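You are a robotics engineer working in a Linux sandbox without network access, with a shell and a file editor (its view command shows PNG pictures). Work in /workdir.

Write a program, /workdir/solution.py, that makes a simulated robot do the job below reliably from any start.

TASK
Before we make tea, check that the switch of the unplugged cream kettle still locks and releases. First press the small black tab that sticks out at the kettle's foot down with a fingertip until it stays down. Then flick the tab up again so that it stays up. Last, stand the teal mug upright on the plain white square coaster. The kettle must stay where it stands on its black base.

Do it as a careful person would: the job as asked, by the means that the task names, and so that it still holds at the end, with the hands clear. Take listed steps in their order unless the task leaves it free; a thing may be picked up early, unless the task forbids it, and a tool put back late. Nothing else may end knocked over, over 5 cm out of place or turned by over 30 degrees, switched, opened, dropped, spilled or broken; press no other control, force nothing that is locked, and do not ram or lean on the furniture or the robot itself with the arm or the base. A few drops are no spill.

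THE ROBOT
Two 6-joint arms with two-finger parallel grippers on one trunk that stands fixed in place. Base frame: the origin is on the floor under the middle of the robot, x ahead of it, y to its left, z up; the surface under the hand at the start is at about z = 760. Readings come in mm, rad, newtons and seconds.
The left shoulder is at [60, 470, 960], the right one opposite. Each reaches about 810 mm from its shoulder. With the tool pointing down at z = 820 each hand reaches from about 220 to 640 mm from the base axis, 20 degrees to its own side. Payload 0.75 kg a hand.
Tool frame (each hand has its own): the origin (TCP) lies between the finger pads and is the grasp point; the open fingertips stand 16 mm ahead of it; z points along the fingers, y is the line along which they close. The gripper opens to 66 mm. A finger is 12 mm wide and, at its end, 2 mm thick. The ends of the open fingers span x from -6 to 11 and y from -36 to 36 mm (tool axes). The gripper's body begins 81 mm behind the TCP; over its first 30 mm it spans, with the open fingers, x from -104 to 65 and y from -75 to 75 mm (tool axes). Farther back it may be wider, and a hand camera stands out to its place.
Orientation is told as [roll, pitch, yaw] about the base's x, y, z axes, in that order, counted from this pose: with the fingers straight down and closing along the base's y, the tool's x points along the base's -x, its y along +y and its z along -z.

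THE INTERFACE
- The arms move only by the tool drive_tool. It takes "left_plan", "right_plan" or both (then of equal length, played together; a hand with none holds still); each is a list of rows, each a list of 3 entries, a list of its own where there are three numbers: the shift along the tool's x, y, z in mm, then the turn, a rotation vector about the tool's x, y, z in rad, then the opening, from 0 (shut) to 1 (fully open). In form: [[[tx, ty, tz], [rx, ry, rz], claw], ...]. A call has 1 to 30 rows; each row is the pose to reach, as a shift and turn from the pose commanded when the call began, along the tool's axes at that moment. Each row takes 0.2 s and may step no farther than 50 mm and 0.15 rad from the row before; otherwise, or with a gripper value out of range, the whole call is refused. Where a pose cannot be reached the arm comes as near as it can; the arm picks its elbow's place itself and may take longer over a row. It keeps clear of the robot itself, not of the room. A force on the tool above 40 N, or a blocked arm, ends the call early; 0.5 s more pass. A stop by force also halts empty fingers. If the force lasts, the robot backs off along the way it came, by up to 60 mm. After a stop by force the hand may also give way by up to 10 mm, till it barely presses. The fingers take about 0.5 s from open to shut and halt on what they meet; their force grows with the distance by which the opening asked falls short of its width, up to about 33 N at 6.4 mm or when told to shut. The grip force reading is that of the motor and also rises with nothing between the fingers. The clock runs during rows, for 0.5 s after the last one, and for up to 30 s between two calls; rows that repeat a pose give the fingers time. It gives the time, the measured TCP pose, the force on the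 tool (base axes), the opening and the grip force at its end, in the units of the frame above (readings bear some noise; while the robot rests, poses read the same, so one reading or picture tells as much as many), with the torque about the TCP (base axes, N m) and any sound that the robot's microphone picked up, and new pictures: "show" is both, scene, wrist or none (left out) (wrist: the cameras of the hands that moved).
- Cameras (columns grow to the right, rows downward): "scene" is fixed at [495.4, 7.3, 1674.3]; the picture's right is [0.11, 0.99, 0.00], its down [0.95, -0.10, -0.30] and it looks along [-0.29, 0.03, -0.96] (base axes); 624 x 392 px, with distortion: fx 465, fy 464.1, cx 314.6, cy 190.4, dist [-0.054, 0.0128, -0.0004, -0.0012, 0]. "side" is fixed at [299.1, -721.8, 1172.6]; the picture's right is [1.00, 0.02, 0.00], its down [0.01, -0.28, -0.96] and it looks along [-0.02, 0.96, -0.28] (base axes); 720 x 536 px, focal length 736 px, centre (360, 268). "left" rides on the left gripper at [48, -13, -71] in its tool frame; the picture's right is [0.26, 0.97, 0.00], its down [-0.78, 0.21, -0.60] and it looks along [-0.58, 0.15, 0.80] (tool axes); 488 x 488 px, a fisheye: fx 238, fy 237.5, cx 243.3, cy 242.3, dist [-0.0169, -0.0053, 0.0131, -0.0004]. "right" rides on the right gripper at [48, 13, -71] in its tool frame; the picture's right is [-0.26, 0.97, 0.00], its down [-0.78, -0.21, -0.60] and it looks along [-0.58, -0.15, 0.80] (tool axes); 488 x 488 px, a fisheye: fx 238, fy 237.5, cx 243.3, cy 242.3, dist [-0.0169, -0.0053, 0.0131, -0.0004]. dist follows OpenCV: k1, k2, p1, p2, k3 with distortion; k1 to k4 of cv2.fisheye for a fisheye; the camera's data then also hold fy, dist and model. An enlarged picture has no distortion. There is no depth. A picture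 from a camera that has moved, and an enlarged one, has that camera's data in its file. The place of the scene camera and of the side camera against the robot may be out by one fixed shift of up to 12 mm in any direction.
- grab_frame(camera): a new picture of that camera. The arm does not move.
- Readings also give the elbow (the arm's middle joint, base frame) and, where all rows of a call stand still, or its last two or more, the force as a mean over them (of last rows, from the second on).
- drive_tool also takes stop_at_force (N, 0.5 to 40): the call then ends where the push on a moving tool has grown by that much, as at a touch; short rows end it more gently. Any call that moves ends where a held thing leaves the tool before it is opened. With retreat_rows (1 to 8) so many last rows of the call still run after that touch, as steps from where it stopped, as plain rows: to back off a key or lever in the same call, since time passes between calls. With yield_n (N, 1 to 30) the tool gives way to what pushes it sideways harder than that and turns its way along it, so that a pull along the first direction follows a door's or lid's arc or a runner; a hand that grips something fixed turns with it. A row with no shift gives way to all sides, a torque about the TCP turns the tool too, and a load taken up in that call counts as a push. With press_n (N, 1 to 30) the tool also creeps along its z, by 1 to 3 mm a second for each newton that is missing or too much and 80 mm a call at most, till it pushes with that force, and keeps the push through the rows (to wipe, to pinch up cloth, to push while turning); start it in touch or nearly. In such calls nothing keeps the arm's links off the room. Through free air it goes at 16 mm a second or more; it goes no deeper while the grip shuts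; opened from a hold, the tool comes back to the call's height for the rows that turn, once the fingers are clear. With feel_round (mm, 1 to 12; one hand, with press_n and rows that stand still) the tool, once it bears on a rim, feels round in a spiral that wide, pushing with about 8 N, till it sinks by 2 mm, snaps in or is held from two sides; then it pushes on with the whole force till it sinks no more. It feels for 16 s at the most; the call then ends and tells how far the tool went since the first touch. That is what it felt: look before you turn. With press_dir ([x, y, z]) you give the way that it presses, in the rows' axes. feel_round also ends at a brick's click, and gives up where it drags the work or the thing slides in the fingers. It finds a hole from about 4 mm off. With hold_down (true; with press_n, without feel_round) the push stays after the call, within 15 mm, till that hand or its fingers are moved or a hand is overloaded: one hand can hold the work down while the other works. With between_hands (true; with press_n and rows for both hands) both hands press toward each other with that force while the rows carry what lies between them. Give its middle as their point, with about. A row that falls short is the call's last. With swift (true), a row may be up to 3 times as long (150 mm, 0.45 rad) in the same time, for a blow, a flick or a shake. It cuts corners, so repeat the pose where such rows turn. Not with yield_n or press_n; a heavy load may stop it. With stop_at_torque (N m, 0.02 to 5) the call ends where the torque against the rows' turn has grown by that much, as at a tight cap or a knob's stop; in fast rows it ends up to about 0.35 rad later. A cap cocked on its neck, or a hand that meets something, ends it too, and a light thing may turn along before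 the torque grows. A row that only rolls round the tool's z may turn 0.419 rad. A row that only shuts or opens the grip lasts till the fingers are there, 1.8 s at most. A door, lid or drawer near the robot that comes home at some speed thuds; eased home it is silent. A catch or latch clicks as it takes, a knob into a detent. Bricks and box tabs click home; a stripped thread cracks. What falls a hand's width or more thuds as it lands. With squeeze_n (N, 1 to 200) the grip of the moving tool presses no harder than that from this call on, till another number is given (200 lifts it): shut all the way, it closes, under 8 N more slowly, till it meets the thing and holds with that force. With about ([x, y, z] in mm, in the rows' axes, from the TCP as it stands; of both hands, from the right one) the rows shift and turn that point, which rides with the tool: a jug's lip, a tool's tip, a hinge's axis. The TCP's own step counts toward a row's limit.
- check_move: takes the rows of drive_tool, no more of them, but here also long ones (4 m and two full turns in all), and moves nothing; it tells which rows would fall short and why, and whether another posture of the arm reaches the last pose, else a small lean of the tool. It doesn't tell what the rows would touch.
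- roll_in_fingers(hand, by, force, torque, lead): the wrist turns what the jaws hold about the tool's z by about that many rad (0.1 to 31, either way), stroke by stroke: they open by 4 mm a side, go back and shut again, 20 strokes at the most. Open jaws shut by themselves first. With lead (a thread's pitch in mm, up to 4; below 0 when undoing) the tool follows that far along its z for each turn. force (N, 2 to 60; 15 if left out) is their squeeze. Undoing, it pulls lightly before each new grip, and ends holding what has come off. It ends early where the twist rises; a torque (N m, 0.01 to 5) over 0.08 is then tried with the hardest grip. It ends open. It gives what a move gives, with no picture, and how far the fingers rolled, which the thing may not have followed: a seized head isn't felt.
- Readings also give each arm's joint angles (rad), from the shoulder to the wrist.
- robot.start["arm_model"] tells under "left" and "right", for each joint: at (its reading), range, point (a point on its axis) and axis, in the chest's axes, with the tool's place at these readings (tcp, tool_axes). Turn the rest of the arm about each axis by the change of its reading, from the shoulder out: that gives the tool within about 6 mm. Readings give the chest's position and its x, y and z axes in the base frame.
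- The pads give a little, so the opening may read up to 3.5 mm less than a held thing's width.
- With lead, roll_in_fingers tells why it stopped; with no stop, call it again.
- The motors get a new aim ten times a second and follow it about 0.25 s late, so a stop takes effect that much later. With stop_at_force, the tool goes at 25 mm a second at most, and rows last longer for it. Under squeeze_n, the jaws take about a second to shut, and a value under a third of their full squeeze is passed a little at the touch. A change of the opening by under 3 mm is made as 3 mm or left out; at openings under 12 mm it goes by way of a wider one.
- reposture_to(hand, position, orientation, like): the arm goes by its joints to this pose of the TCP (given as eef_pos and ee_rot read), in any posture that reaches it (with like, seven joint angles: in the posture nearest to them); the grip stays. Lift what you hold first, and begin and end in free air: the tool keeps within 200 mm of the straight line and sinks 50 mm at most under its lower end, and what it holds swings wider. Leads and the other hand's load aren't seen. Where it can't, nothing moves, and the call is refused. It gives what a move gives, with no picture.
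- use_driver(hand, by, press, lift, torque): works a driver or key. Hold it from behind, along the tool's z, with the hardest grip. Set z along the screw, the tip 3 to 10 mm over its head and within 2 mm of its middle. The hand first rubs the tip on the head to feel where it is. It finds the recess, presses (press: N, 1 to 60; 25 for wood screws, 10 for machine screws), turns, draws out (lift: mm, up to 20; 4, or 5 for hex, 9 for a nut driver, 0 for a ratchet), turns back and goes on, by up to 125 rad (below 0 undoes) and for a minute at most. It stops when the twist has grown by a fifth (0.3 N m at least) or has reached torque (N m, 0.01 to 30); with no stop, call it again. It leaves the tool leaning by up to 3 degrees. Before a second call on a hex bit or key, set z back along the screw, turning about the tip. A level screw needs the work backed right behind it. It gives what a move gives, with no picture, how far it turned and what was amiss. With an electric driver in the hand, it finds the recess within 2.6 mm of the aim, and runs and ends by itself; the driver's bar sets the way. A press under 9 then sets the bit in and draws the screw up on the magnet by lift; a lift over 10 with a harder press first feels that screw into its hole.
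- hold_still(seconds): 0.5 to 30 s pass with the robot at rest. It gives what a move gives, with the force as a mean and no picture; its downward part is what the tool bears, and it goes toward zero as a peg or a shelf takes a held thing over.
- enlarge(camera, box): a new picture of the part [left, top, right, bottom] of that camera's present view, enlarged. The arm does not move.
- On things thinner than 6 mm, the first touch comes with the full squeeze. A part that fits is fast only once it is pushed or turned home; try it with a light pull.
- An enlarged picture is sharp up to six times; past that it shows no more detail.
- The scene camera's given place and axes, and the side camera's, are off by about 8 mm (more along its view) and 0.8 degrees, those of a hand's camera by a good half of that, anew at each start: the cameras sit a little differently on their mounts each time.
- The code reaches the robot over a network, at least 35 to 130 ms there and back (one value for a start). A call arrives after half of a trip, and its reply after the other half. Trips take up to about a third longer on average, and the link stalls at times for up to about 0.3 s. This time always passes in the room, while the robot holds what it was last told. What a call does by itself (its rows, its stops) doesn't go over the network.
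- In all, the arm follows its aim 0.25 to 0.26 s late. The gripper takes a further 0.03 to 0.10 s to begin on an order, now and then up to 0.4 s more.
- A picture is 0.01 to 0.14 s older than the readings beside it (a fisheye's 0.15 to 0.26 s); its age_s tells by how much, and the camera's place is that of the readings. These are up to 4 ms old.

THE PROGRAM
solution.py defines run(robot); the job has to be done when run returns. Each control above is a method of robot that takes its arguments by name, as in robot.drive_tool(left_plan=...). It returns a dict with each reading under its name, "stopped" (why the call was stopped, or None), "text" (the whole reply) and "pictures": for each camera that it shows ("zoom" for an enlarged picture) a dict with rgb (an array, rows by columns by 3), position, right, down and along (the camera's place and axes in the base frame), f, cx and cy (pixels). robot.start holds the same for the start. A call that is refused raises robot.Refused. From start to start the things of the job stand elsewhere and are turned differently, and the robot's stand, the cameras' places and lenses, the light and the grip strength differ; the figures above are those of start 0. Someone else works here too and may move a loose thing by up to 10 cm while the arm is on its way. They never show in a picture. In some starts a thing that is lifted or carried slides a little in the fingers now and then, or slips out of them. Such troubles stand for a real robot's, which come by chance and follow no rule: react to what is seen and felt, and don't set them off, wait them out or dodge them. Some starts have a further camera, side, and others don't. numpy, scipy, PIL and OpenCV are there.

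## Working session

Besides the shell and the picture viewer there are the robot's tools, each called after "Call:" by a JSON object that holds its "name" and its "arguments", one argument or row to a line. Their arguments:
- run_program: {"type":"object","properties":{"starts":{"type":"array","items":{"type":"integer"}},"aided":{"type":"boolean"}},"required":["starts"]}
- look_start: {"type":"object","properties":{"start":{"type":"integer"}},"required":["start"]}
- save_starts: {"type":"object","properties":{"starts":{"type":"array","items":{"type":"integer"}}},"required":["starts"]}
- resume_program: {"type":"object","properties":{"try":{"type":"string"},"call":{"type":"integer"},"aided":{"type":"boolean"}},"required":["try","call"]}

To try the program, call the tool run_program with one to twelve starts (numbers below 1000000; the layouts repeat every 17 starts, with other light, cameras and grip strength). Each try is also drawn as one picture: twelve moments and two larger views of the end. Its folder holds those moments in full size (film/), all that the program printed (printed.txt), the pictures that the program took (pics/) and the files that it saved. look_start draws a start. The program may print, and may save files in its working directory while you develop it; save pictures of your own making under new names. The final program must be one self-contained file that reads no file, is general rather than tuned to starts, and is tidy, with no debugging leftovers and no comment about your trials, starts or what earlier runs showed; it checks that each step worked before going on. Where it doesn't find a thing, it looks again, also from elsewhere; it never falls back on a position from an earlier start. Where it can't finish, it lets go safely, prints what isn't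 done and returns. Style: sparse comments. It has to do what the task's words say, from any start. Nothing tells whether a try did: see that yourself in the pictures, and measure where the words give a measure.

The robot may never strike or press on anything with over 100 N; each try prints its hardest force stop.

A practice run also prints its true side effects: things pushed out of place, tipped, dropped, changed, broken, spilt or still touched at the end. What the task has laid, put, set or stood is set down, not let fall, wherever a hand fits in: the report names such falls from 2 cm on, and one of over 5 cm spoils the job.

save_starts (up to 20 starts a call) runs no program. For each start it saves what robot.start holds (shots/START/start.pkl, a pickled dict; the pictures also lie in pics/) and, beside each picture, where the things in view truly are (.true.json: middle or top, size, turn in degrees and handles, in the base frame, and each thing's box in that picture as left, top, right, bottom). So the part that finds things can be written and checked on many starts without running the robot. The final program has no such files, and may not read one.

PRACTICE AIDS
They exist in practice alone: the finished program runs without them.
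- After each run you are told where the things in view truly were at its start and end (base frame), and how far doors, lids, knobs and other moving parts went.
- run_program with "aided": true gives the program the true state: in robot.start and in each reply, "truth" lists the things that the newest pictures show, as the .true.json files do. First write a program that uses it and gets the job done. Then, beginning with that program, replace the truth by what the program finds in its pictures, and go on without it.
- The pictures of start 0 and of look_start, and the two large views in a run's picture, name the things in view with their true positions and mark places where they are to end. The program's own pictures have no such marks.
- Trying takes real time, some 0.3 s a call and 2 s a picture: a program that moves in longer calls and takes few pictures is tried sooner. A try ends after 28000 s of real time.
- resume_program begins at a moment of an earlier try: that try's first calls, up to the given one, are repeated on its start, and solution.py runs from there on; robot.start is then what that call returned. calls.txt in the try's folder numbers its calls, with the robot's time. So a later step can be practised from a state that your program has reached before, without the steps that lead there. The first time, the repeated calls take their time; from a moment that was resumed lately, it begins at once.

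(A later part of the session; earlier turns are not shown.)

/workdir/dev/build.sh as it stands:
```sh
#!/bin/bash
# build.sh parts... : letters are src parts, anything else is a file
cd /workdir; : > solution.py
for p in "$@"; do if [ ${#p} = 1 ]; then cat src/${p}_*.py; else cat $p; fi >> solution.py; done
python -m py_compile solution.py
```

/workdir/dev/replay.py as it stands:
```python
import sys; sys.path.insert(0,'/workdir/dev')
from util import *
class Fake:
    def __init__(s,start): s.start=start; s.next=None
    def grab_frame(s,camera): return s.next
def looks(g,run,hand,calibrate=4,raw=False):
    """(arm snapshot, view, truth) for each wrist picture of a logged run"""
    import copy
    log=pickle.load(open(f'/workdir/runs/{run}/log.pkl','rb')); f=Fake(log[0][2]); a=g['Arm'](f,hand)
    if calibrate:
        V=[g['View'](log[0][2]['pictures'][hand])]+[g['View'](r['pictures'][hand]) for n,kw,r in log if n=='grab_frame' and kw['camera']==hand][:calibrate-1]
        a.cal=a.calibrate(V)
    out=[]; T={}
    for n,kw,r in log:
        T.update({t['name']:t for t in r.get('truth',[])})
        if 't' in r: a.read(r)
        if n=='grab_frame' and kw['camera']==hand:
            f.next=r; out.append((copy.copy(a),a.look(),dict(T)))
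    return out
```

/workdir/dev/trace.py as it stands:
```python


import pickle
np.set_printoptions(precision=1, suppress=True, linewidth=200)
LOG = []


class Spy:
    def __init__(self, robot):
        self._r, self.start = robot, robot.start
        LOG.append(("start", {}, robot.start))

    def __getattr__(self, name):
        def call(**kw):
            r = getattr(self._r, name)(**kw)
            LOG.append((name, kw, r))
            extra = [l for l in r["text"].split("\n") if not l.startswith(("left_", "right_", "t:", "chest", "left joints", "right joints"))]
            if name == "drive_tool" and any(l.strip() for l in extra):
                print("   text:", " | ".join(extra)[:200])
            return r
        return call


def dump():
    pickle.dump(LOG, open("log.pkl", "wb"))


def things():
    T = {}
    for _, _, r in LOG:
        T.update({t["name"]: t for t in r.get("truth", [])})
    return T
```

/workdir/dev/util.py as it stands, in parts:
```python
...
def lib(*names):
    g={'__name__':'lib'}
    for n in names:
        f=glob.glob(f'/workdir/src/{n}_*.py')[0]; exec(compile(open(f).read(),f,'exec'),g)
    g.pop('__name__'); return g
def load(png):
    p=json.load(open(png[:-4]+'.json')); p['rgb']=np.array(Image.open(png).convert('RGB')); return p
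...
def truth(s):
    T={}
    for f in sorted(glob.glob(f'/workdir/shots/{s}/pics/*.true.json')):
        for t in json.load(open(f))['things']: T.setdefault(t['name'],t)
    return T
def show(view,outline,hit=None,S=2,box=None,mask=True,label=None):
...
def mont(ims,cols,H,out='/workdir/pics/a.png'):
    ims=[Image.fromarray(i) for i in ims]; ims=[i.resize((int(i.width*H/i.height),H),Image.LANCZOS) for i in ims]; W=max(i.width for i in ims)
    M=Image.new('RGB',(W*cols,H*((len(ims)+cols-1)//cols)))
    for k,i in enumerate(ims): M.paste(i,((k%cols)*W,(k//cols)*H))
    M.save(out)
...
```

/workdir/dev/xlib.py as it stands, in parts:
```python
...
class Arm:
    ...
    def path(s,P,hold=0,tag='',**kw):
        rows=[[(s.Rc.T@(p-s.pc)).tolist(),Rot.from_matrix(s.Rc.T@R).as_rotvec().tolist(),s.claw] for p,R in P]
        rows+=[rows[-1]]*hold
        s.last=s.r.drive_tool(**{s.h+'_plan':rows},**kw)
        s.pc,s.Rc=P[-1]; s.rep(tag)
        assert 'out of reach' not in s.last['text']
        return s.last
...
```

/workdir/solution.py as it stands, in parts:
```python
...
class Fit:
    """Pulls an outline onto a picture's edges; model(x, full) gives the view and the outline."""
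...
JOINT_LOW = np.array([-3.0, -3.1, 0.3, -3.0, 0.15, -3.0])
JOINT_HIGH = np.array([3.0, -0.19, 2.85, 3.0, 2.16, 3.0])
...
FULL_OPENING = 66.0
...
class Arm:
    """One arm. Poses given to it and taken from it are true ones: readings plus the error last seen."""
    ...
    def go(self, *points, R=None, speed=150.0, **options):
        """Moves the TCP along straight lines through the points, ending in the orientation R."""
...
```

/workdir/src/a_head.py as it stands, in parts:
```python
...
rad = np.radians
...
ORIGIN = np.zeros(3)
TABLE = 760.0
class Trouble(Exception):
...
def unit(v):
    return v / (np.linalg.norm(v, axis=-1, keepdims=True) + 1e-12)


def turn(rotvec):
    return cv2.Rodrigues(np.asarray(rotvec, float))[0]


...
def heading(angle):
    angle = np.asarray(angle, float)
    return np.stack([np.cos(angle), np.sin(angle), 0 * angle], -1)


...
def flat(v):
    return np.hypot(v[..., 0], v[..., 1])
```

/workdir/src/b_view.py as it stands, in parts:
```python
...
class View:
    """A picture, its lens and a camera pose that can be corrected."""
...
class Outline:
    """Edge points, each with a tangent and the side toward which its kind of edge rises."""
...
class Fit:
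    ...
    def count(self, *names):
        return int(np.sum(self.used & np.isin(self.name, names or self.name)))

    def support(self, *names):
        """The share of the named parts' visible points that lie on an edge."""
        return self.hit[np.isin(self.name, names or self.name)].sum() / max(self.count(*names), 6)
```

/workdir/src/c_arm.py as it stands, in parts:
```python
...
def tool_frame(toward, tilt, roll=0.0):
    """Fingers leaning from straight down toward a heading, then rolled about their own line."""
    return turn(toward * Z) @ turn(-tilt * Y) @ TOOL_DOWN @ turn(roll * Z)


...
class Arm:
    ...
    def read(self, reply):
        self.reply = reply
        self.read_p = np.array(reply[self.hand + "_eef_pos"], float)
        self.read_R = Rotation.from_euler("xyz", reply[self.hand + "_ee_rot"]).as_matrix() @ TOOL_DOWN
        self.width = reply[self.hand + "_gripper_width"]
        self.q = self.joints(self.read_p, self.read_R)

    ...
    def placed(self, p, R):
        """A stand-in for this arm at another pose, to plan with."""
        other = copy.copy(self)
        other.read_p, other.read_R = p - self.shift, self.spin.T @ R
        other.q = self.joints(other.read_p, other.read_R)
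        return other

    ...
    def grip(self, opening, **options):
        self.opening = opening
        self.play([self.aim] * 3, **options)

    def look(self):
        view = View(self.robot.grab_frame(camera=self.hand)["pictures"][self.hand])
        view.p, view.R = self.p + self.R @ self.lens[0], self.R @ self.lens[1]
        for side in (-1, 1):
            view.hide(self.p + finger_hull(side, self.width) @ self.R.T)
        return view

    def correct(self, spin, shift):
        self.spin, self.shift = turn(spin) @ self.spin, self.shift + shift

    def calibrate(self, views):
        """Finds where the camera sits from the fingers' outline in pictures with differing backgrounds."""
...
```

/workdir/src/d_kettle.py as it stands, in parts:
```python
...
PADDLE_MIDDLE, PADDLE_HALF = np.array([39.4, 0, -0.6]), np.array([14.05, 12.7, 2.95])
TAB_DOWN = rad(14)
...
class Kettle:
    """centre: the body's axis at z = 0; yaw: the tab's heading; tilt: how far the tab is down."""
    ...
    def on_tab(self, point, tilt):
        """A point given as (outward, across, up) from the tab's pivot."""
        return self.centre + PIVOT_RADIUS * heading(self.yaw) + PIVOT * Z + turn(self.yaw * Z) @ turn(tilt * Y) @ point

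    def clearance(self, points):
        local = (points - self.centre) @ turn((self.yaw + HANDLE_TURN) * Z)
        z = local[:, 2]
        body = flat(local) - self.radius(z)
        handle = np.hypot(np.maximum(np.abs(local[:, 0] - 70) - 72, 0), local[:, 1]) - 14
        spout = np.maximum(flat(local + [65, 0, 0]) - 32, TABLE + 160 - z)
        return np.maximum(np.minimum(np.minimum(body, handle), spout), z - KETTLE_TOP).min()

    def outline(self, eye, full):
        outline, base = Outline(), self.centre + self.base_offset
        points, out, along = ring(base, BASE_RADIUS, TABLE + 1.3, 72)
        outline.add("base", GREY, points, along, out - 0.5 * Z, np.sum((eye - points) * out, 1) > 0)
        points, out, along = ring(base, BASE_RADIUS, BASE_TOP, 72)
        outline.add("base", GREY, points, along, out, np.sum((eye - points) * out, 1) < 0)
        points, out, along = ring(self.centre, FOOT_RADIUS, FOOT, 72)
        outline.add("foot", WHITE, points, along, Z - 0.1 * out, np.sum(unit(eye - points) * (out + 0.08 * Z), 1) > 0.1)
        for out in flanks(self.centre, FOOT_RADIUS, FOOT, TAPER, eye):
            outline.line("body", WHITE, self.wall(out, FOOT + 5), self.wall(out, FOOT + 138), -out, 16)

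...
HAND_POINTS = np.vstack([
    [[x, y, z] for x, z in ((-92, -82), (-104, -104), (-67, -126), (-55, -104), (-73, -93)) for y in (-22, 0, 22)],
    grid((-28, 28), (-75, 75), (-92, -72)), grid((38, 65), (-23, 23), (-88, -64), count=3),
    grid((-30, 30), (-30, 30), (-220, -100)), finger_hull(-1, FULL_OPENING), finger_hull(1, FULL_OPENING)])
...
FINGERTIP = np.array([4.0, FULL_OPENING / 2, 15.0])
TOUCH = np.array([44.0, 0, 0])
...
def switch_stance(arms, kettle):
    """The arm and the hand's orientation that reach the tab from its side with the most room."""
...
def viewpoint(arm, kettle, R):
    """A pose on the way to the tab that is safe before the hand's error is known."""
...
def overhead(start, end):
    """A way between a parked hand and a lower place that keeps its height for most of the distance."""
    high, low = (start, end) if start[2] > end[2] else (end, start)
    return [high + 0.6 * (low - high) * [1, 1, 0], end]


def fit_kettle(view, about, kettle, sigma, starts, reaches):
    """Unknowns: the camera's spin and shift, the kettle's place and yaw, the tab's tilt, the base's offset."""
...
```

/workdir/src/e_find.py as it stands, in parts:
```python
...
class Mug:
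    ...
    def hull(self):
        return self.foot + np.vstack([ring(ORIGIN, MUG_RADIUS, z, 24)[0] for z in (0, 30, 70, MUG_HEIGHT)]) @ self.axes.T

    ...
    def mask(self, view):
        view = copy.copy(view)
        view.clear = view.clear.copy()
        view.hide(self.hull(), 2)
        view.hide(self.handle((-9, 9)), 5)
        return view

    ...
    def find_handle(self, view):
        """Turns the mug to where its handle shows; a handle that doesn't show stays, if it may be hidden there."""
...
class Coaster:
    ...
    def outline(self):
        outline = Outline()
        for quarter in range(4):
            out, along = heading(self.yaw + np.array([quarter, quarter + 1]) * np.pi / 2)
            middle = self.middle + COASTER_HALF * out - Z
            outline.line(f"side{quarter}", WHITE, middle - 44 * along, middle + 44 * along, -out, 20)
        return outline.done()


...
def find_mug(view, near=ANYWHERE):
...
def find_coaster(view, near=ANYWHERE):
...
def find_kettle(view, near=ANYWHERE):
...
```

```bash
cd /workdir; python - <<'E'
s=open('src/d_kettle.py').read()
s=s.replace('''    def outline(self, eye, full):
        outline, base = Outline(), self.centre + self.base_offset
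''','''    def tab_clearance(self, points):
        d = points - self.on_tab(PADDLE_MIDDLE, 0)
        return np.maximum(flat(d) - 19, d[:, 2] - 4).min()

    def outline(self, eye, full):
        outline, base = Outline(), self.centre + self.base_offset
''')
open('src/d_kettle.py','w').write(s)
E
cat > src/f_switch.py <<'E'
# ---------------------------------------------------------------- the switch

class Switch:
    """Works the tab with one fingertip. Places are (outward, across, up) from the tab's pivot."""

    def __init__(self, arm, kettle, R):
        self.arm, self.kettle, self.R = arm, kettle, R
        self.forward = turn(-kettle.yaw * Z) @ unit(R[:, 2] * [1, 1, 0])

    @property
    def tip(self):
        return (self.arm.p + self.arm.R @ FINGERTIP - self.kettle.on_tab(ORIGIN, 0)) @ turn(self.kettle.yaw * Z)

    @property
    def is_down(self):
        return self.kettle.tilt > 0.75 * TAB_DOWN

    @property
    def is_up(self):
        return self.kettle.tilt < 0.2 * TAB_DOWN

    def see(self, wide=False):
        arm, view = self.arm, self.arm.look()
        if wide:
            starts = [np.r_[view.R[:, :2] @ aside, np.zeros(9)] for aside in itertools.product((0, -0.05, 0.05), repeat=2)]
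            sigma, reaches = [0.05] * 3 + [6] * 3 + [8, 8, 0.04, 0.01, 0.5, 0.5], (14, 10, 7, 5, 4, 3, 2)
        else:
            starts = [np.eye(12)[9] * (tilt - self.kettle.tilt) for tilt in (0, TAB_DOWN / 2, TAB_DOWN)]
            sigma, reaches = [0.015] * 3 + [3] * 3 + [1, 1, 0.01, 0.3, 1, 1], (8, 5, 4, 3, 2)
        fit, kettle = fit_kettle(view, arm.p, self.kettle, sigma, starts, reaches)
        if fit.support() > 0.55:
            arm.correct(fit.x[:3], fit.x[3:6])
            self.kettle = kettle
        elif wide:
            raise Trouble("the hand's camera does not make out the kettle")
        else:
            self.see(wide=True)
        return fit

    def move(self, *tips, speed=50.0):
        self.arm.go(*(self.kettle.on_tab(tip, 0) - self.R @ FINGERTIP for tip in tips), R=self.R, speed=speed)
        self.see()

    def reach(self, tip, within):
        for _ in range(5):
            self.move(tip)
            if np.linalg.norm(self.tip - tip) < within:
                return
        if np.linalg.norm(self.tip - tip) > within + 2.5:
            raise Trouble("the fingertip does not settle at the tab")

    def press(self):
        self.reach(TOUCH + 25 * Z, 6)
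        self.reach(TOUCH + 13 * Z, 3)
        for _ in range(12):
            if self.is_down or self.tip[2] < -5:
                break
            self.move(TOUCH + (self.tip[2] - 3.5) * Z)
        self.reach(TOUCH + 18 * Z, 5)
        return self.is_down

    def flick(self, depth):
        """Slides the fingertip under the tab's near corner and lifts until the tab springs up."""
        ahead = self.forward
        under = np.array([51.3, -PADDLE_HALF[1], -26.5]) + depth * ahead - 3 * np.cross(ahead, Z)
        beside = under - (depth + 13) * ahead
        self.move(beside * [1, 1, 0] + 14 * Z)
        self.reach(beside + 14 * Z, 4)
        self.reach(beside, 2.5)
        self.reach(under, 3.5)
        for _ in range(12):
            if self.is_up or self.tip[2] > -11.5:
                break
            self.move(under * [1, 1, 0] + (self.tip[2] + 3) * Z)
        self.reach(beside * [1, 1, 0] - 3 * ahead + (self.tip[2] - 2) * Z, 6)
        self.reach(beside * [1, 1, 0] - 3 * ahead + 25 * Z, 8)
        return self.is_up


E
cat > src/g_mug.py <<'E'
# ---------------------------------------------------------------- moving the mug

GRIP_RADIUS, GRIP_DEPTH, HOVER, LIFT, LEG = 36.8, 20.0, 130.0, 19.0, 55.0


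class Slipped(Trouble):
    pass


class Hold:
    """A grip on the mug's wall from above, with the hand's headings for taking it and setting it down."""

    def __init__(self, tilt, side, take=0.0, give=0.0):
        self.tilt, self.side, self.take, self.give = tilt, side, take, give

    def pose(self, foot, toward, up=0.0):
        R = tool_frame(toward, self.tilt)
        return foot + (MUG_HEIGHT - GRIP_DEPTH + up) * Z - self.side * GRIP_RADIUS * R[:, 1] - 2.5 * R[:, 0], R


def plan_hold(arm, kettle, mug, goal):
    """The grip that leaves the most room to the joints' limits, the handle, the kettle and its tab."""
    def room(points, gap):
        return min(kettle.clearance(points), kettle.tab_clearance(points)) / gap

    def stances(hold, foot):
        d = foot - arm.shoulder
        for swing in rad(np.arange(-75, 76, 15)):
            toward = np.arctan2(d[1], d[0]) + swing
            poses = [hold.pose(foot, toward, up) for up in (0, HOVER)]
            joints = np.array([arm.placed(*pose).q for pose in poses])
            slack = min(np.min(joints - JOINT_LOW), np.min(JOINT_HIGH - joints)) / 0.2
            hand = np.vstack([p + HAND_POINTS @ R.T for p, R in poses])
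            yield min(slack, room(hand, 25), 1.0) - 0.1 * abs(swing), toward

    choices = []
    for tilt, side in itertools.product(rad([5, 15, 25, 35]), (-1, 1)):
        hold = Hold(tilt, side)
        takes = [(min(score, (0.9 + side * tool_frame(toward, tilt)[:, 1] @ mug.axes[:, 0]) / 0.4), toward)
                 for score, toward in stances(hold, mug.foot)]
        for (first, take), (last, give) in itertools.product(sorted(takes)[-5:], sorted(stances(hold, goal))[-7:]):
            way = [mug.moved(turn(share * (give - take) * Z), share * (goal - mug.foot), mug.foot) for share in (0.33, 0.67, 1)]
            passage = min(room(np.vstack([each.hull(), each.handle()]), 30) for each in way)
            score = min(first, last, passage) + 0.2 * (first + last) - 0.3 * tilt - 0.05 * abs(give - take)
            choices.append((score + 0.05 * side * arm.side, Hold(tilt, side, take, give)))
    return max(choices, key=lambda choice: choice[0])


class Porter:
    """Takes the mug by its rim and carries it low over the table, steered by the hand's camera."""

    def __init__(self, arm, kettle, mug, coaster):
        self.arm, self.kettle, self.mug, self.coaster = arm, kettle, mug, coaster
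        self.hold = None

    def adopt(self, fit, about):
        """Takes over the camera's lean and height from a fit that turned it about this point."""
        arm = self.arm
        arm.correct(fit.x[:3], about + turn(fit.x[:3]) @ (arm.p - about) + fit.x[3:6] - arm.p)

    def see_mug(self):
        """Looks at the standing mug; tells how far it is from where it was expected."""
        view, mug = self.arm.look(), self.mug
        about = mug.foot + MUG_HEIGHT * Z

        def model(x, full):
            moved = view.moved(x[:3], x[3:6], about)
            return moved, Mug(mug.foot + [x[6], x[7], 0]).outline(moved.p)

        fit = max((Fit(model, [0] * 5 + [dz, dx, dy], [0.03, 0.03, 0, 0, 0, 5, 10, 10], (14, 10, 7, 5, 4, 3, 2), np.zeros(8))
                   for dx, dy, dz in [ORIGIN, *(6 * np.eye(3)), *(-6 * np.eye(3))]), key=Fit.support)
        found = Mug(mug.foot + [fit.x[6], fit.x[7], 0])
        if fit.support() < 0.5:
            quality, found, fit = find_mug(view, (mug.foot, 140))
            if quality < 0.45:
                raise Trouble("the hand's camera does not make out the mug")
        else:
            self.adopt(fit, about)
        self.mug = Mug(found.foot, mug.axes)
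        self.mug.find_handle(fit.view)
        self.last = fit
        return flat(found.foot - mug.foot)

    def see_coaster(self, view):
        """Follows the coaster; tells whether the picture fixes its place."""
        coaster = self.coaster

        def model(x, full):
            return view.moved(x[:3], x[3:6], coaster.middle), Coaster(coaster.middle + [x[6], x[7], 0], coaster.yaw + x[8]).outline()

        fit = max((Fit(model, [0] * 6 + [dx, dy, 0], [0.015, 0.015, 0, 0, 0, 3, 12, 12, 0.08], (14, 10, 7, 5, 4, 3, 2), np.zeros(9))
                   for dx, dy in itertools.product((0, -10, 10), repeat=2)), key=lambda fit: fit.hit.sum())
        hits = np.array([fit.hit[fit.name == f"side{quarter}"].sum() for quarter in range(4)])
        self.last = fit
        if fit.support() > 0.6 and min(hits[::2].sum(), hits[1::2].sum()) > 4:
            self.adopt(fit, coaster.middle)
            self.coaster = Coaster(coaster.middle + [fit.x[6], fit.x[7], 0], coaster.yaw + fit.x[8])
            return True
        quality, found, _ = find_coaster(view, (coaster.middle, 140))
        if quality > 0.62:
            self.coaster = found
        return quality > 0.62

    def take(self, goal):
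        arm = self.arm
        for _ in range(6):
            self.hold = hold = plan_hold(arm, self.kettle, self.mug, goal)[1]
            p, R = hold.pose(self.mug.foot, hold.take, HOVER)
            arm.go(*overhead(arm.p, p), R=R)
            handle = self.mug.axes[:, 0]
            if self.see_mug() > 30 or handle @ self.mug.axes[:, 0] < 0.95:
                continue
            for up in (85, 55, 25, 0, 0):
                p, R = hold.pose(self.mug.foot, hold.take, up)
                arm.go(p, R=R, speed=80)
                if self.see_mug() > 15:
                    arm.go(arm.p + (HOVER - up) * Z)
                    break
            else:
                arm.grip(0)
                self.in_hand = self.mug.moved(arm.R.T, -arm.p, arm.p)
                return
        raise Trouble("the mug does not keep still")

    def see_held(self):
        """Finds how the mug hangs in the hand; gives the picture with the mug left out."""
        arm, view = self.arm, self.arm.look()
        mug = self.in_hand.moved(arm.R, arm.p, ORIGIN)

        def changed(x):
            return mug.moved(turn(mug.axes @ x[:3]), x[3:], arm.p)

        starts = [np.r_[spin, 0, 0, 0, -drop] for drop in (0, 7, 15) for spin in ((0, 0), (0.12, 0), (-0.12, 0), (0, 0.12), (0, -0.12))]
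        fit = max((Fit(lambda x, full: (view, changed(x).outline(view.p)), start, [0.1, 0.1, 0, 4, 4, 6], (14, 10, 7, 5, 4, 3, 2), np.zeros(6))
                   for start in starts), key=Fit.support)
        self.last = fit
        self.mug = changed(fit.x)
        self.in_hand = self.mug.moved(arm.R.T, -arm.p, arm.p)
        if fit.support() < 0.4:
            raise Slipped("the mug is not in the hand")
        return self.mug.mask(view)

    def shift(self, foot, swing=0.0, speed=70.0):
        """Brings the mug's foot to this place, upright."""
        arm, mug = self.arm, self.mug
        S = turn(swing * Z) @ turn(np.cross(mug.axes[:, 2], Z))
        arm.go(foot + S @ (arm.p - mug.foot), R=S @ arm.R, speed=speed)

    def carry(self, spot=None):
        arm = self.arm
        self.shift(self.mug.foot + LIFT * Z)
        swing = self.hold.give - self.hold.take
        for _ in range(20):
            view = self.see_held()
            sure = spot is not None or self.see_coaster(view)
            way = ((self.coaster.middle if spot is None else spot) - self.mug.foot) * [1, 1, 0]
            if flat(way) < 3 and sure:
                return
            share = min(1, LEG / flat(way)) * (self.mug.foot[2] > TABLE + 12)
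            self.shift((self.mug.foot + share * way) * [1, 1, 0] + (TABLE + LIFT) * Z, share * swing)
            swing -= share * swing
        raise Trouble("the mug does not come over its place")

    def set_down(self, level):
        arm = self.arm
        place = arm.p * [1, 1, 0]
        arm.go(arm.p + (level + 2 - self.mug.foot[2]) * Z, speed=40)
        for _ in range(6):
            before = arm.p[2]
            arm.go(place + (before - 4) * Z, speed=30)
            if before - arm.p[2] < 1.8:
                break
        self.see_held()
        arm.grip(FULL_OPENING)
        self.mug = Mug(self.mug.foot * [1, 1, 0] + level * Z, turn(np.cross(self.mug.axes[:, 2], Z)) @ self.mug.axes)
        self.see_mug()
        arm.go(arm.p + 70 * Z, speed=80)
        self.see_mug()


E
cat > dev/x6.py <<'E'


def wrap_method(cls, name, after):
    inner = getattr(cls, name)
    def outer(self, *a, **kw):
        r = inner(self, *a, **kw)
        after(self, r)
        return r
    setattr(cls, name, outer)


def true_mug():
    m = things()['mug']; return np.array(m['centre']) - 19 * heading(rad(m['yaw'])), m


FITS = []
def keep(tag, f):
    FITS.append((tag, f.view.p, f.view.R, f.outline.points, f.outline.used, f.hit, len(LOG) - 1))


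def log_switch(s, fit):
    T = things(); keep('sw', fit)
    print(len(LOG) - 1, 'tip', s.tip, 'tilt %.1f/%.1f' % (np.degrees(s.kettle.tilt), T['kettle switch']['now']), 'sup %.2f %.2f n%d' % (fit.support(), fit.support('tab'), fit.count('tab')), 'K', T['kettle']['centre'][:2], T['kettle']['yaw'])


def log_mug(tag):
    def f(s, r):
        M, m = true_mug(); keep(tag, s.last)
        print(len(LOG) - 1, tag, 'sup %.2f n%d' % (s.last.support(), s.last.count()), 'foot', s.mug.foot, 'lean %.1f' % np.degrees(s.mug.lean), 'C', s.coaster.middle[:2], '| true', M[:2], m['foot_top_z'][0], m['tilt'], 'w', s.arm.width, 'z %.1f' % s.arm.read_p[2])
    return f


wrap_method(Switch, 'see', log_switch)
wrap_method(Porter, 'see_mug', log_mug('mug'))
wrap_method(Porter, 'see_held', log_mug('held'))
wrap_method(Porter, 'see_coaster', log_mug('coas'))


def run(robot):
    robot = Spy(robot)
    arms = Arm(robot, 'left'), Arm(robot, 'right')
    try:
        for a in arms:
            views = [View(robot.start['pictures'][a.hand])]
            a.go(a.p * [1, 1, 0] + 1100 * Z); views.append(a.look())
            a.go(np.array([330, a.side * 450, 1100.]), R=tool_frame(0, 0)); views.append(a.look())
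            print('cal', a.calibrate(views).support())
        view = View(robot.grab_frame(camera='scene')['pictures']['scene'])
        kettle, mug, coaster = find_kettle(view)[1], find_mug(view)[1], find_coaster(view)[1]
        arm, R = switch_stance(arms, kettle)
        p, Rv = viewpoint(arm, kettle, R)
        arm.go(*overhead(arm.p, p), R=Rv)
        s = Switch(arm, kettle, R); s.see(True)
        s.move(TOUCH + [12, 0, 50], speed=120)
        print('press', s.press())
        print('flick', s.flick(10))
        s.move(TOUCH + [12, 0, 50])
        arm.go(p, R=Rv); arm.go(*overhead(arm.p, np.array([330, arm.side * 450, 1100.])), R=tool_frame(0, 0))
        print('MUG from call', len(LOG) - 1)
        porter = Porter(arms[1], kettle, mug, coaster)
        porter.take(coaster.middle); h = porter.hold
        print('hold', np.degrees([h.tilt, h.take, h.give]), h.side)
        porter.carry()
        porter.set_down(COASTER_TOP)
    finally:
        dump(); pickle.dump(FITS, open('fits.pkl', 'wb'))
E
cat > dev/plan3.py <<'E'
import sys,time; sys.path.insert(0,'dev')
from replay import *
g=lib('a','b','c','d','e','f','g'); globals().update(g)
for s in range(17):
    T=truth(s); a=Arm(Fake(start(0)),'right'); k=Kettle(np.array(T['kettle base']['centre']),rad(-65)); y=rad(T['mug']['yaw'])
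    m=Mug(np.r_[T['mug']['centre'][:2],760.]-19*heading(y),turn(y*Z)); goal=np.r_[T['blank coaster']['centre'][:2],764.]
    t=time.time(); sc,h=plan_hold(a,k,m,goal)
    print(s,'%.2f'%sc,'side',h.side,np.degrees([h.tilt,h.take,h.give]).round(),a.placed(*h.pose(m.foot,h.take)).q,a.placed(*h.pose(goal,h.give)).q,'%.1fs'%(time.time()-t))
E
python dev/plan3.py; dev/build.sh a b c d e f g dev/trace.py dev/x6.py
```

```text
0 1.41 side -1 [ 5. 45. 64.] [ 0.87 -0.8   1.3  -0.01  0.98  0.08] [ 1.19 -0.69  1.09 -0.01  1.08  0.08] 0.2s
1 1.41 side -1 [ 5. 43. 61.] [ 0.81 -0.57  0.88 -0.01  1.17  0.07] [ 1.14 -0.75  1.2  -0.01  1.03  0.08] 0.2s
2 1.39 side -1 [ 5. 57. 57.] [ 0.79 -0.55  0.85  0.02  1.19 -0.21] [ 1.07 -0.74  1.18 -0.01  1.04  0.08] 0.2s
3 1.32 side -1 [15. 26. 53.] [ 0.81 -0.75  1.24 -0.12  0.84  0.43] [ 0.99 -0.56  0.86 -0.02  1.01  0.08] 0.2s
4 1.41 side -1 [ 5. 44. 63.] [ 0.85 -0.84  1.37 -0.01  0.95  0.08] [ 1.18 -0.91  1.48 -0.01  0.91  0.09] 0.2s
5 1.36 side -1 [15. 34. 51.] [ 0.66 -0.58  0.92 -0.02  0.97  0.08] [ 0.96 -0.59  0.92 -0.02  0.98  0.08] 0.2s
6 1.31 side -1 [25. 58. 69.] [ 1.08 -0.56  0.92 -0.04  0.78  0.09] [ 1.28 -0.81  1.37 -0.06  0.58  0.12] 0.2s
7 1.10 side -1 [25. 60. 67.] [ 0.82 -1.09  1.89  0.27  0.36 -0.45] [ 0.93 -0.49  0.78  0.13  0.86 -0.3 ] 0.3s
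8 1.41 side -1 [ 5. 54. 67.] [ 1.01 -0.73  1.17 -0.01  1.04  0.08] [ 1.24 -0.78  1.25 -0.01  1.01  0.08] 0.4s
9 1.36 side -1 [15. 36. 54.] [ 0.71 -0.86  1.44 -0.03  0.73  0.1 ] [ 1.02 -0.56  0.87 -0.02  1.    0.08] 0.4s
10 1.37 side -1 [ 5. 31. 47.] [ 0.89 -0.86  1.42 -0.04  0.93  0.37] [ 1.17 -0.78  1.25 -0.03  1.02  0.36] 0.4s
11 1.38 side -1 [ 5. 58. 67.] [ 0.83 -0.88  1.44  0.02  0.92 -0.2 ] [ 0.97 -0.57  0.87  0.02  1.19 -0.21] 0.3s
12 1.38 side -1 [ 5. 60. 69.] [ 0.86 -0.96  1.59  0.02  0.86 -0.2 ] [ 1.   -0.57  0.87  0.02  1.19 -0.21] 0.3s
13 1.40 side -1 [ 5. 45. 47.] [ 0.85 -0.54  0.82 -0.01  1.2   0.07] [ 0.91 -1.06  1.75 -0.01  0.8   0.1 ] 0.3s
14 1.40 side -1 [ 5. 40. 65.] [ 0.78 -0.81  1.33 -0.01  0.97  0.08] [ 1.21 -0.8   1.29 -0.01  0.99  0.08] 0.3s
15 1.28 side -1 [15. 10. 35.] [ 0.81 -0.54  0.83 -0.17  1.07  0.69] [ 1.26 -0.78  1.28 -0.2   0.87  0.76] 0.3s
16 1.36 side -1 [15. 51. 60.] [ 0.97 -0.91  1.52 -0.03  0.7   0.11] [ 1.11 -0.56  0.87 -0.02  1.    0.08] 0.3s
```

Call:
{"name": "run_program", "arguments": {
  "starts": [0],
  "aided": true
}}

```text
start 0: the program ran to its end; ended at 118 s after 87 calls; force stops 0; side effects: none; picture: runs/009_start0/film.png
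truly, at the start (base frame, mm): kettle switch middle [397.0, 169.0, 798.0], turned to 0.0 degrees (shut 0.0, open 14.0); mug middle [419.0, -135.0, 807.0], turned -41.0 degrees; blank coaster middle [292.0, 1.0, 762.0], turned 0.0 degrees; kettle lid middle [353.0, 270.0, 975.0], turned to -0.0 degrees (shut 0.0, open 82.0); kettle middle [381.0, 267.0, 874.0], turned -5.0 degrees; kettle base middle [350.0, 270.0, 771.0], turned -5.0 degrees; gift tag middle [530.0, 100.0, 761.0], turned -86.0 degrees; gift tag middle [530.0, 30.0, 761.0], turned -88.0 degrees; kettle cord middle [344.0, 423.0, 769.0]; kettle plug middle [390.0, 470.0, 774.0], turned -90.0 degrees; gift tag middle [645.0, 100.0, 761.0], turned -85.0 degrees; blank card middle [700.0, 215.0, 761.0], turned -89.0 degrees; blank card middle [700.0, 330.0, 761.0], turned -89.0 degrees; seal press lever middle [637.0, 530.0, 912.0], turned to -0.0 degrees (shut 0.0, open 38.0)
truly, at the end (base frame, mm): kettle switch middle [397.0, 169.0, 798.0], turned to 0.0 degrees (shut 0.0, open 14.0); mug middle [310.0, -5.0, 811.0], turned -23.0 degrees; blank coaster middle [292.0, 1.0, 762.0], turned 0.0 degrees; kettle lid middle [354.0, 270.0, 975.0], turned to -0.0 degrees (shut 0.0, open 82.0); kettle middle [381.0, 267.0, 874.0], turned -5.0 degrees; kettle base middle [350.0, 270.0, 771.0], turned -5.0 degrees; gift tag middle [530.0, 30.0, 761.0], turned -88.0 degrees; gift tag middle [530.0, 100.0, 761.0], turned -86.0 degrees; kettle plug middle [390.0, 470.0, 774.0], turned -90.0 degrees; kettle cord middle [344.0, 423.0, 769.0]; seal press lever middle [637.0, 530.0, 912.0], turned to -0.0 degrees (shut 0.0, open 38.0); gift tag middle [645.0, 100.0, 761.0], turned -85.0 degrees; hole punch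 lever middle [637.0, 680.0, 883.0], turned to -0.0 degrees (shut 0.0, open 32.0)
truly, parts that move: kettle switch turns from 0 (shut) to 14 (open) degrees: 0 at the start, 0 to 14 on the way, 0 at the end; kettle lid turns from 0 (shut) to 82 (open) degrees: -0 at the start, -0 to -0 on the way, -0 at the end; seal press lever turns from 0 (shut) to 38 (open) degrees: -0 at the start, -0 to -0 on the way, -0 at the end; hole punch lever turns from 0 (shut) to 32 (open) degrees: -0 at the start, -0 to -0 on the way, -0 at the end; embosser plate slides from 0 (shut) to 185 (open) mm: 0 at the start, 0 to 0 on the way, 0 at the end; embosser roller turns from 0 (shut) to 360 (open) degrees: 0 at the start, 0 to 0 on the way, 0 at the end
.0] -5.0
MUG from call 55
57 mug sup 0.89 n115 foot [ 402.9 -119.7  760. ] lean 0.0 C [307.5  -4.6] | true [ 404.7 -122.5] 760.0 0 w 65.9 z 967.2
59 mug sup 0.96 n115 foot [ 404.  -121.3  760. ] lean 0.0 C [307.5  -4.6] | true [ 404.7 -122.5] 760.0 0 w 65.9 z 924.7
61 mug sup 0.94 n109 foot [ 403.  -121.4  760. ] lean 0.0 C [307.5  -4.6] | true [ 404.7 -122.5] 760.0 0 w 65.9 z 892.7
63 mug sup 0.92 n102 foot [ 402.8 -121.5  760. ] lean 0.0 C [307.5  -4.6] | true [ 404.7 -122.5] 760.0 0 w 65.9 z 859.7
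65 mug sup 0.95 n98 foot [ 402.5 -121.6  760. ] lean 0.0 C [307.5  -4.6] | true [ 404.7 -122.5] 760.0 0 w 65.9 z 835.6
67 mug sup 0.96 n98 foot [ 402.3 -121.7  760. ] lean 0.0 C [307.5  -4.6] | true [ 404.7 -122.5] 760.0 0 w 65.9 z 834.6
hold [ 5.  43.9 62. ] -1
70 held sup 0.96 n66 foot [ 398.5 -122.5  770.3] lean 2.2 C [307.5  -4.6] | true [ 401.7 -123.5] 767.0 2 w 5.1 z 845.8
70 coas sup 1.00 n80 foot [ 398.5 -122.5  770.3] lean 2.2 C [301.4   9. ] | true [ 401.7 -123.5] 767.0 2 w 5.1 z 845.8
72 held sup 0.86 n67 foot [ 399.4 -121.8  785.4] lean 0.8 C [301.4   9. ] | true [ 400.9 -122.3] 781.0 0 w 5.1 z 854.9
72 coas sup 1.00 n80 foot [ 399.4 -121.8  785.4] lean 0.8 C [301.5   9.2] | true [ 400.9 -122.3] 781.0 0 w 5.1 z 854.9
74 held sup 0.83 n66 foot [366.9 -77.9 780.8] lean 0.5 C [301.5   9.2] | true [367.4 -79.1] 777.0 1 w 5.1 z 851.4
74 coas sup 1.00 n73 foot [366.9 -77.9 780.8] lean 0.5 C [298.    7.6] | true [367.4 -79.1] 777.0 1 w 5.1 z 851.4
76 held sup 0.82 n66 foot [333.9 -35.7 776.5] lean 0.4 C [298.    7.6] | true [333.5 -37.5] 775.0 1 w 5.1 z 849.2
76 coas sup 1.00 n43 foot [333.9 -35.7 776.5] lean 0.4 C [294.8   6. ] | true [333.5 -37.5] 775.0 1 w 5.1 z 849.2
78 held sup 0.65 n67 foot [296.6   4.9 779.3] lean 0.7 C [294.8   6. ] | true [295.6   2.7] 777.0 1 w 5.1 z 851.2
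78 coas sup 1.00 n46 foot [296.6   4.9 779.3] lean 0.7 C [291.4   3.6] | true [295.6   2.7] 777.0 1 w 5.1 z 851.2
80 held sup 0.75 n67 foot [292.4   2.3 779.2] lean 0.6 C [291.4   3.6] | true [291.5   1.4] 778.0 1 w 5.1 z 851.1
80 coas sup 1.00 n42 foot [292.4   2.3 779.2] lean 0.6 C [291.3   3.3] | true [291.5   1.4] 778.0 1 w 5.1 z 851.1
83 held sup 0.61 n67 foot [292.7   3.9 764.7] lean 0.3 C [291.3   3.3] | true [291.5   2.4] 763.0 1 w 5.1 z 836.7
85 mug sup 0.63 n98 foot [293.4   4.9 764. ] lean 0.0 C [291.3   3.3] | true [292.5   2.4] 764.0 0 w 65.9 z 834.7
87 mug sup 0.69 n113 foot [294.3   5.4 764. ] lean 0.0 C [291.3   3.3] | true [292.5   2.4] 764.0 0 w 65.9 z 906.9
```

View /workdir/runs/009_start0/film.png

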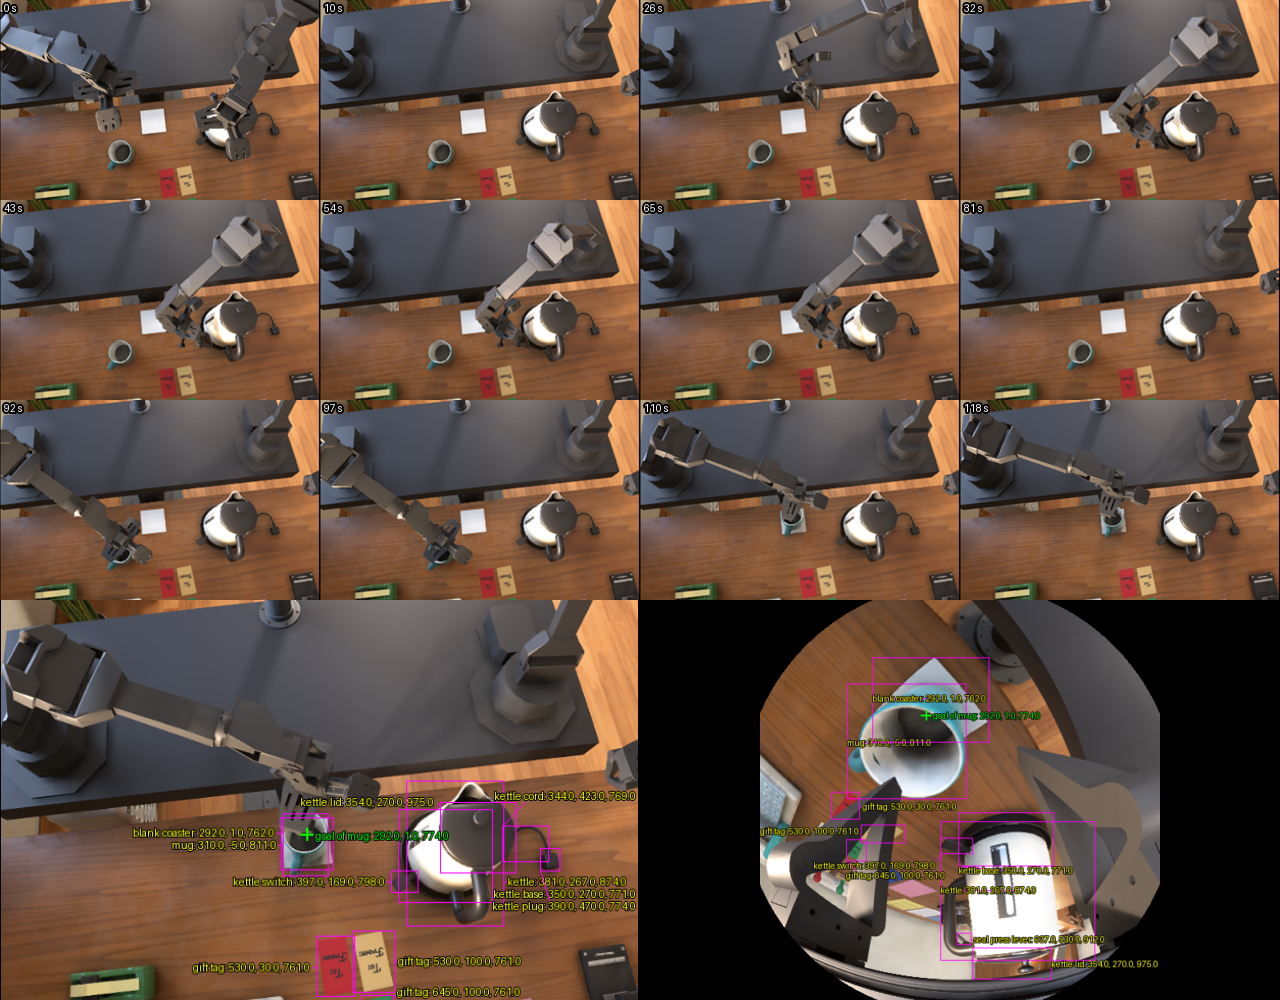

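```bash
cd /workdir; head -40 runs/009_start0/printed.txt; cat > dev/vf.py <<'E'
import sys; sys.path.insert(0,'dev')
from replay import *
g=lib('a','b'); 
run=sys.argv[1]; want=sys.argv[2:]
log=pickle.load(open(f'runs/{run}/log.pkl','rb')); F=pickle.load(open(f'runs/{run}/fits.pkl','rb')); ims=[]
class O: pass
for w in want:
    n=int(''.join(c for c in w if c.isdigit())); tag=''.join(c for c in w if c.isalpha())
    v=g['View'](next(iter(log[n][2]['pictures'].values())))
    fs=[f for f in F if f[-1]==n and f[0].startswith(tag)]
    if not fs: ims.append(show(v,None,label=w)); continue
    _,v.p,v.R,pts,used,hit,_=fs[0]; o=O(); o.points,o.used=pts,used
    ims.append(show(v,o,hit,label=w,mask=False))
mont(ims,min(3,len(ims)),520)
E
python dev/vf.py 009_start0 57 67 70h 78h 80c 87
```

```text
cal 0.94073784
cal 0.9687168
13 tip [  88.5 -145.3  147.2] tilt -0.0/0.0 sup 0.95 0.98 n31 K [381.0, 267.0] -5.0
15 tip [60.7  1.2 48.5] tilt -0.4/0.0 sup 0.86 0.97 n15 K [381.0, 267.0] -5.0
17 tip [46.   1.  25.1] tilt -0.2/0.0 sup 0.87 0.97 n16 K [381.0, 267.0] -5.0
19 tip [42.9 -0.2 12.3] tilt -0.0/0.0 sup 0.88 0.97 n14 K [381.0, 267.0] -5.0
21 tip [45.1  0.2  8.2] tilt -0.0/0.0 sup 0.89 0.96 n12 K [381.0, 267.0] -5.0
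23 tip [44.9  0.3  5.7] tilt 1.6/1.8 sup 0.90 0.96 n12 K [381.0, 267.0] -5.0
   text: heard: click
25 tip [43.1  0.3  1.2] tilt 14.5/14.0 sup 0.93 0.97 n15 K [381.0, 267.0] -5.0
27 tip [43.4  0.6 19.3] tilt 14.3/14.0 sup 0.89 0.99 n20 K [381.0, 267.0] -5.0
press True
29 tip [ 53.1 -26.3  12.6] tilt 14.4/14.0 sup 0.94 0.94 n21 K [381.0, 267.0] -5.0
31 tip [ 55.8 -25.8 -12.3] tilt 13.7/14.0 sup 0.89 0.93 n17 K [381.0, 267.0] -5.0
33 tip [ 55.4 -25.9 -27. ] tilt 13.7/14.0 sup 0.86 0.90 n13 K [381.0, 267.0] -5.0
35 tip [ 44.6  -4.8 -27.6] tilt 14.0/14.0 sup 0.87 0.75 n13 K [381.0, 267.0] -5.0
37 tip [ 44.6  -4.8 -24.3] tilt 13.8/14.0 sup 0.88 0.88 n10 K [381.0, 267.0] -5.0
39 tip [ 42.2  -5.2 -20.6] tilt 13.6/13.6 sup 0.88 0.99 n9 K [381.0, 267.0] -5.0
41 tip [ 43.4  -5.6 -17.5] tilt 10.6/10.1 sup 0.92 0.86 n9 K [381.0, 267.0] -5.0
43 tip [ 45.2  -5.8 -15.2] tilt 7.9/8.1 sup 0.92 0.90 n9 K [381.0, 267.0] -5.0
   text: heard: click
45 tip [ 43.7  -5.5 -11.1] tilt -0.2/0.0 sup 0.94 0.95 n7 K [381.0, 267.0] -5.0
47 tip [ 56.5 -28.5 -14. ] tilt -0.3/0.0 sup 0.88 1.00 n8 K [381.0, 267.0] -5.0
49 tip [ 56.  -29.8  25.8] tilt -0.3/0.0 sup 0.89 0.97 n17 K [381.0, 267.0] -5.0
flick True
51 tip [56.2 -0.4 49.2] tilt -0.1/0.0 sup 0.89 0.98 n20 K [381.0, 267.0] -5.0
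MUG from call 55
57 mug sup 0.89 n115 foot [ 402.9 -119.7  760. ] lean 0.0 C [307.5  -4.6] | true [ 404.7 -122.5] 760.0 0 w 65.9 z 967.2
59 mug sup 0.96 n115 foot [ 404.  -121.3  760. ] lean 0.0 C [307.5  -4.6] | true [ 404.7 -122.5] 760.0 0 w 65.9 z 924.7
61 mug sup 0.94 n109 foot [ 403.  -121.4  760. ] lean 0.0 C [307.5  -4.6] | true [ 404.7 -122.5] 760.0 0 w 65.9 z 892.7
63 mug sup 0.92 n102 foot [ 402.8 -121.5  760. ] lean 0.0 C [307.5  -4.6] | true [ 404.7 -122.5] 760.0 0 w 65.9 z 859.7
65 mug sup 0.95 n98 foot [ 402.5 -121.6  760. ] lean 0.0 C [307.5  -4.6] | true [ 404.7 -122.5] 760.0 0 w 65.9 z 835.6
67 mug sup 0.96 n98 foot [ 402.3 -121.7  760. ] lean 0.0 C [307.5  -4.6] | true [ 404.7 -122.5] 760.0 0 w 65.9 z 834.6
hold [ 5.  43.9 62. ] -1
70 held sup 0.96 n66 foot [ 398.5 -122.5  770.3] lean 2.2 C [307.5  -4.6] | true [ 401.7 -123.5] 767.0 2 w 5.1 z 845.8
70 coas sup 1.00 n80 foot [ 398.5 -122.5  770.3] lean 2.2 C [301.4   9. ] | true [ 401.7 -123.5] 767.0 2 w 5.1 z 845.8
72 held sup 0.86 n67 foot [ 399.4 -121.8  785.4] lean 0.8 C [301.4   9. ] | true [ 400.9 -122.3] 781.0 0 w 5.1 z 854.9
72 coas sup 1.00 n80 foot [ 399.4 -121.8  785.4] lean 0.8 C [301.5   9.2] | true [ 400.9 -122.3] 781.0 0 w 5.1 z 854.9
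74 held sup 0.83 n66 foot [366.9 -77.9 780.8] lean 0.5 C [301.5   9.2] | true [367.4 -79.1] 777.0 1 w 5.1 z 851.4
74 coas sup 1.00 n73 foot [366.9 -77.9 780.8] lean 0.5 C [298.    7.6] | true [367.4 -79.1] 777.0 1 w 5.1 z 851.4
```

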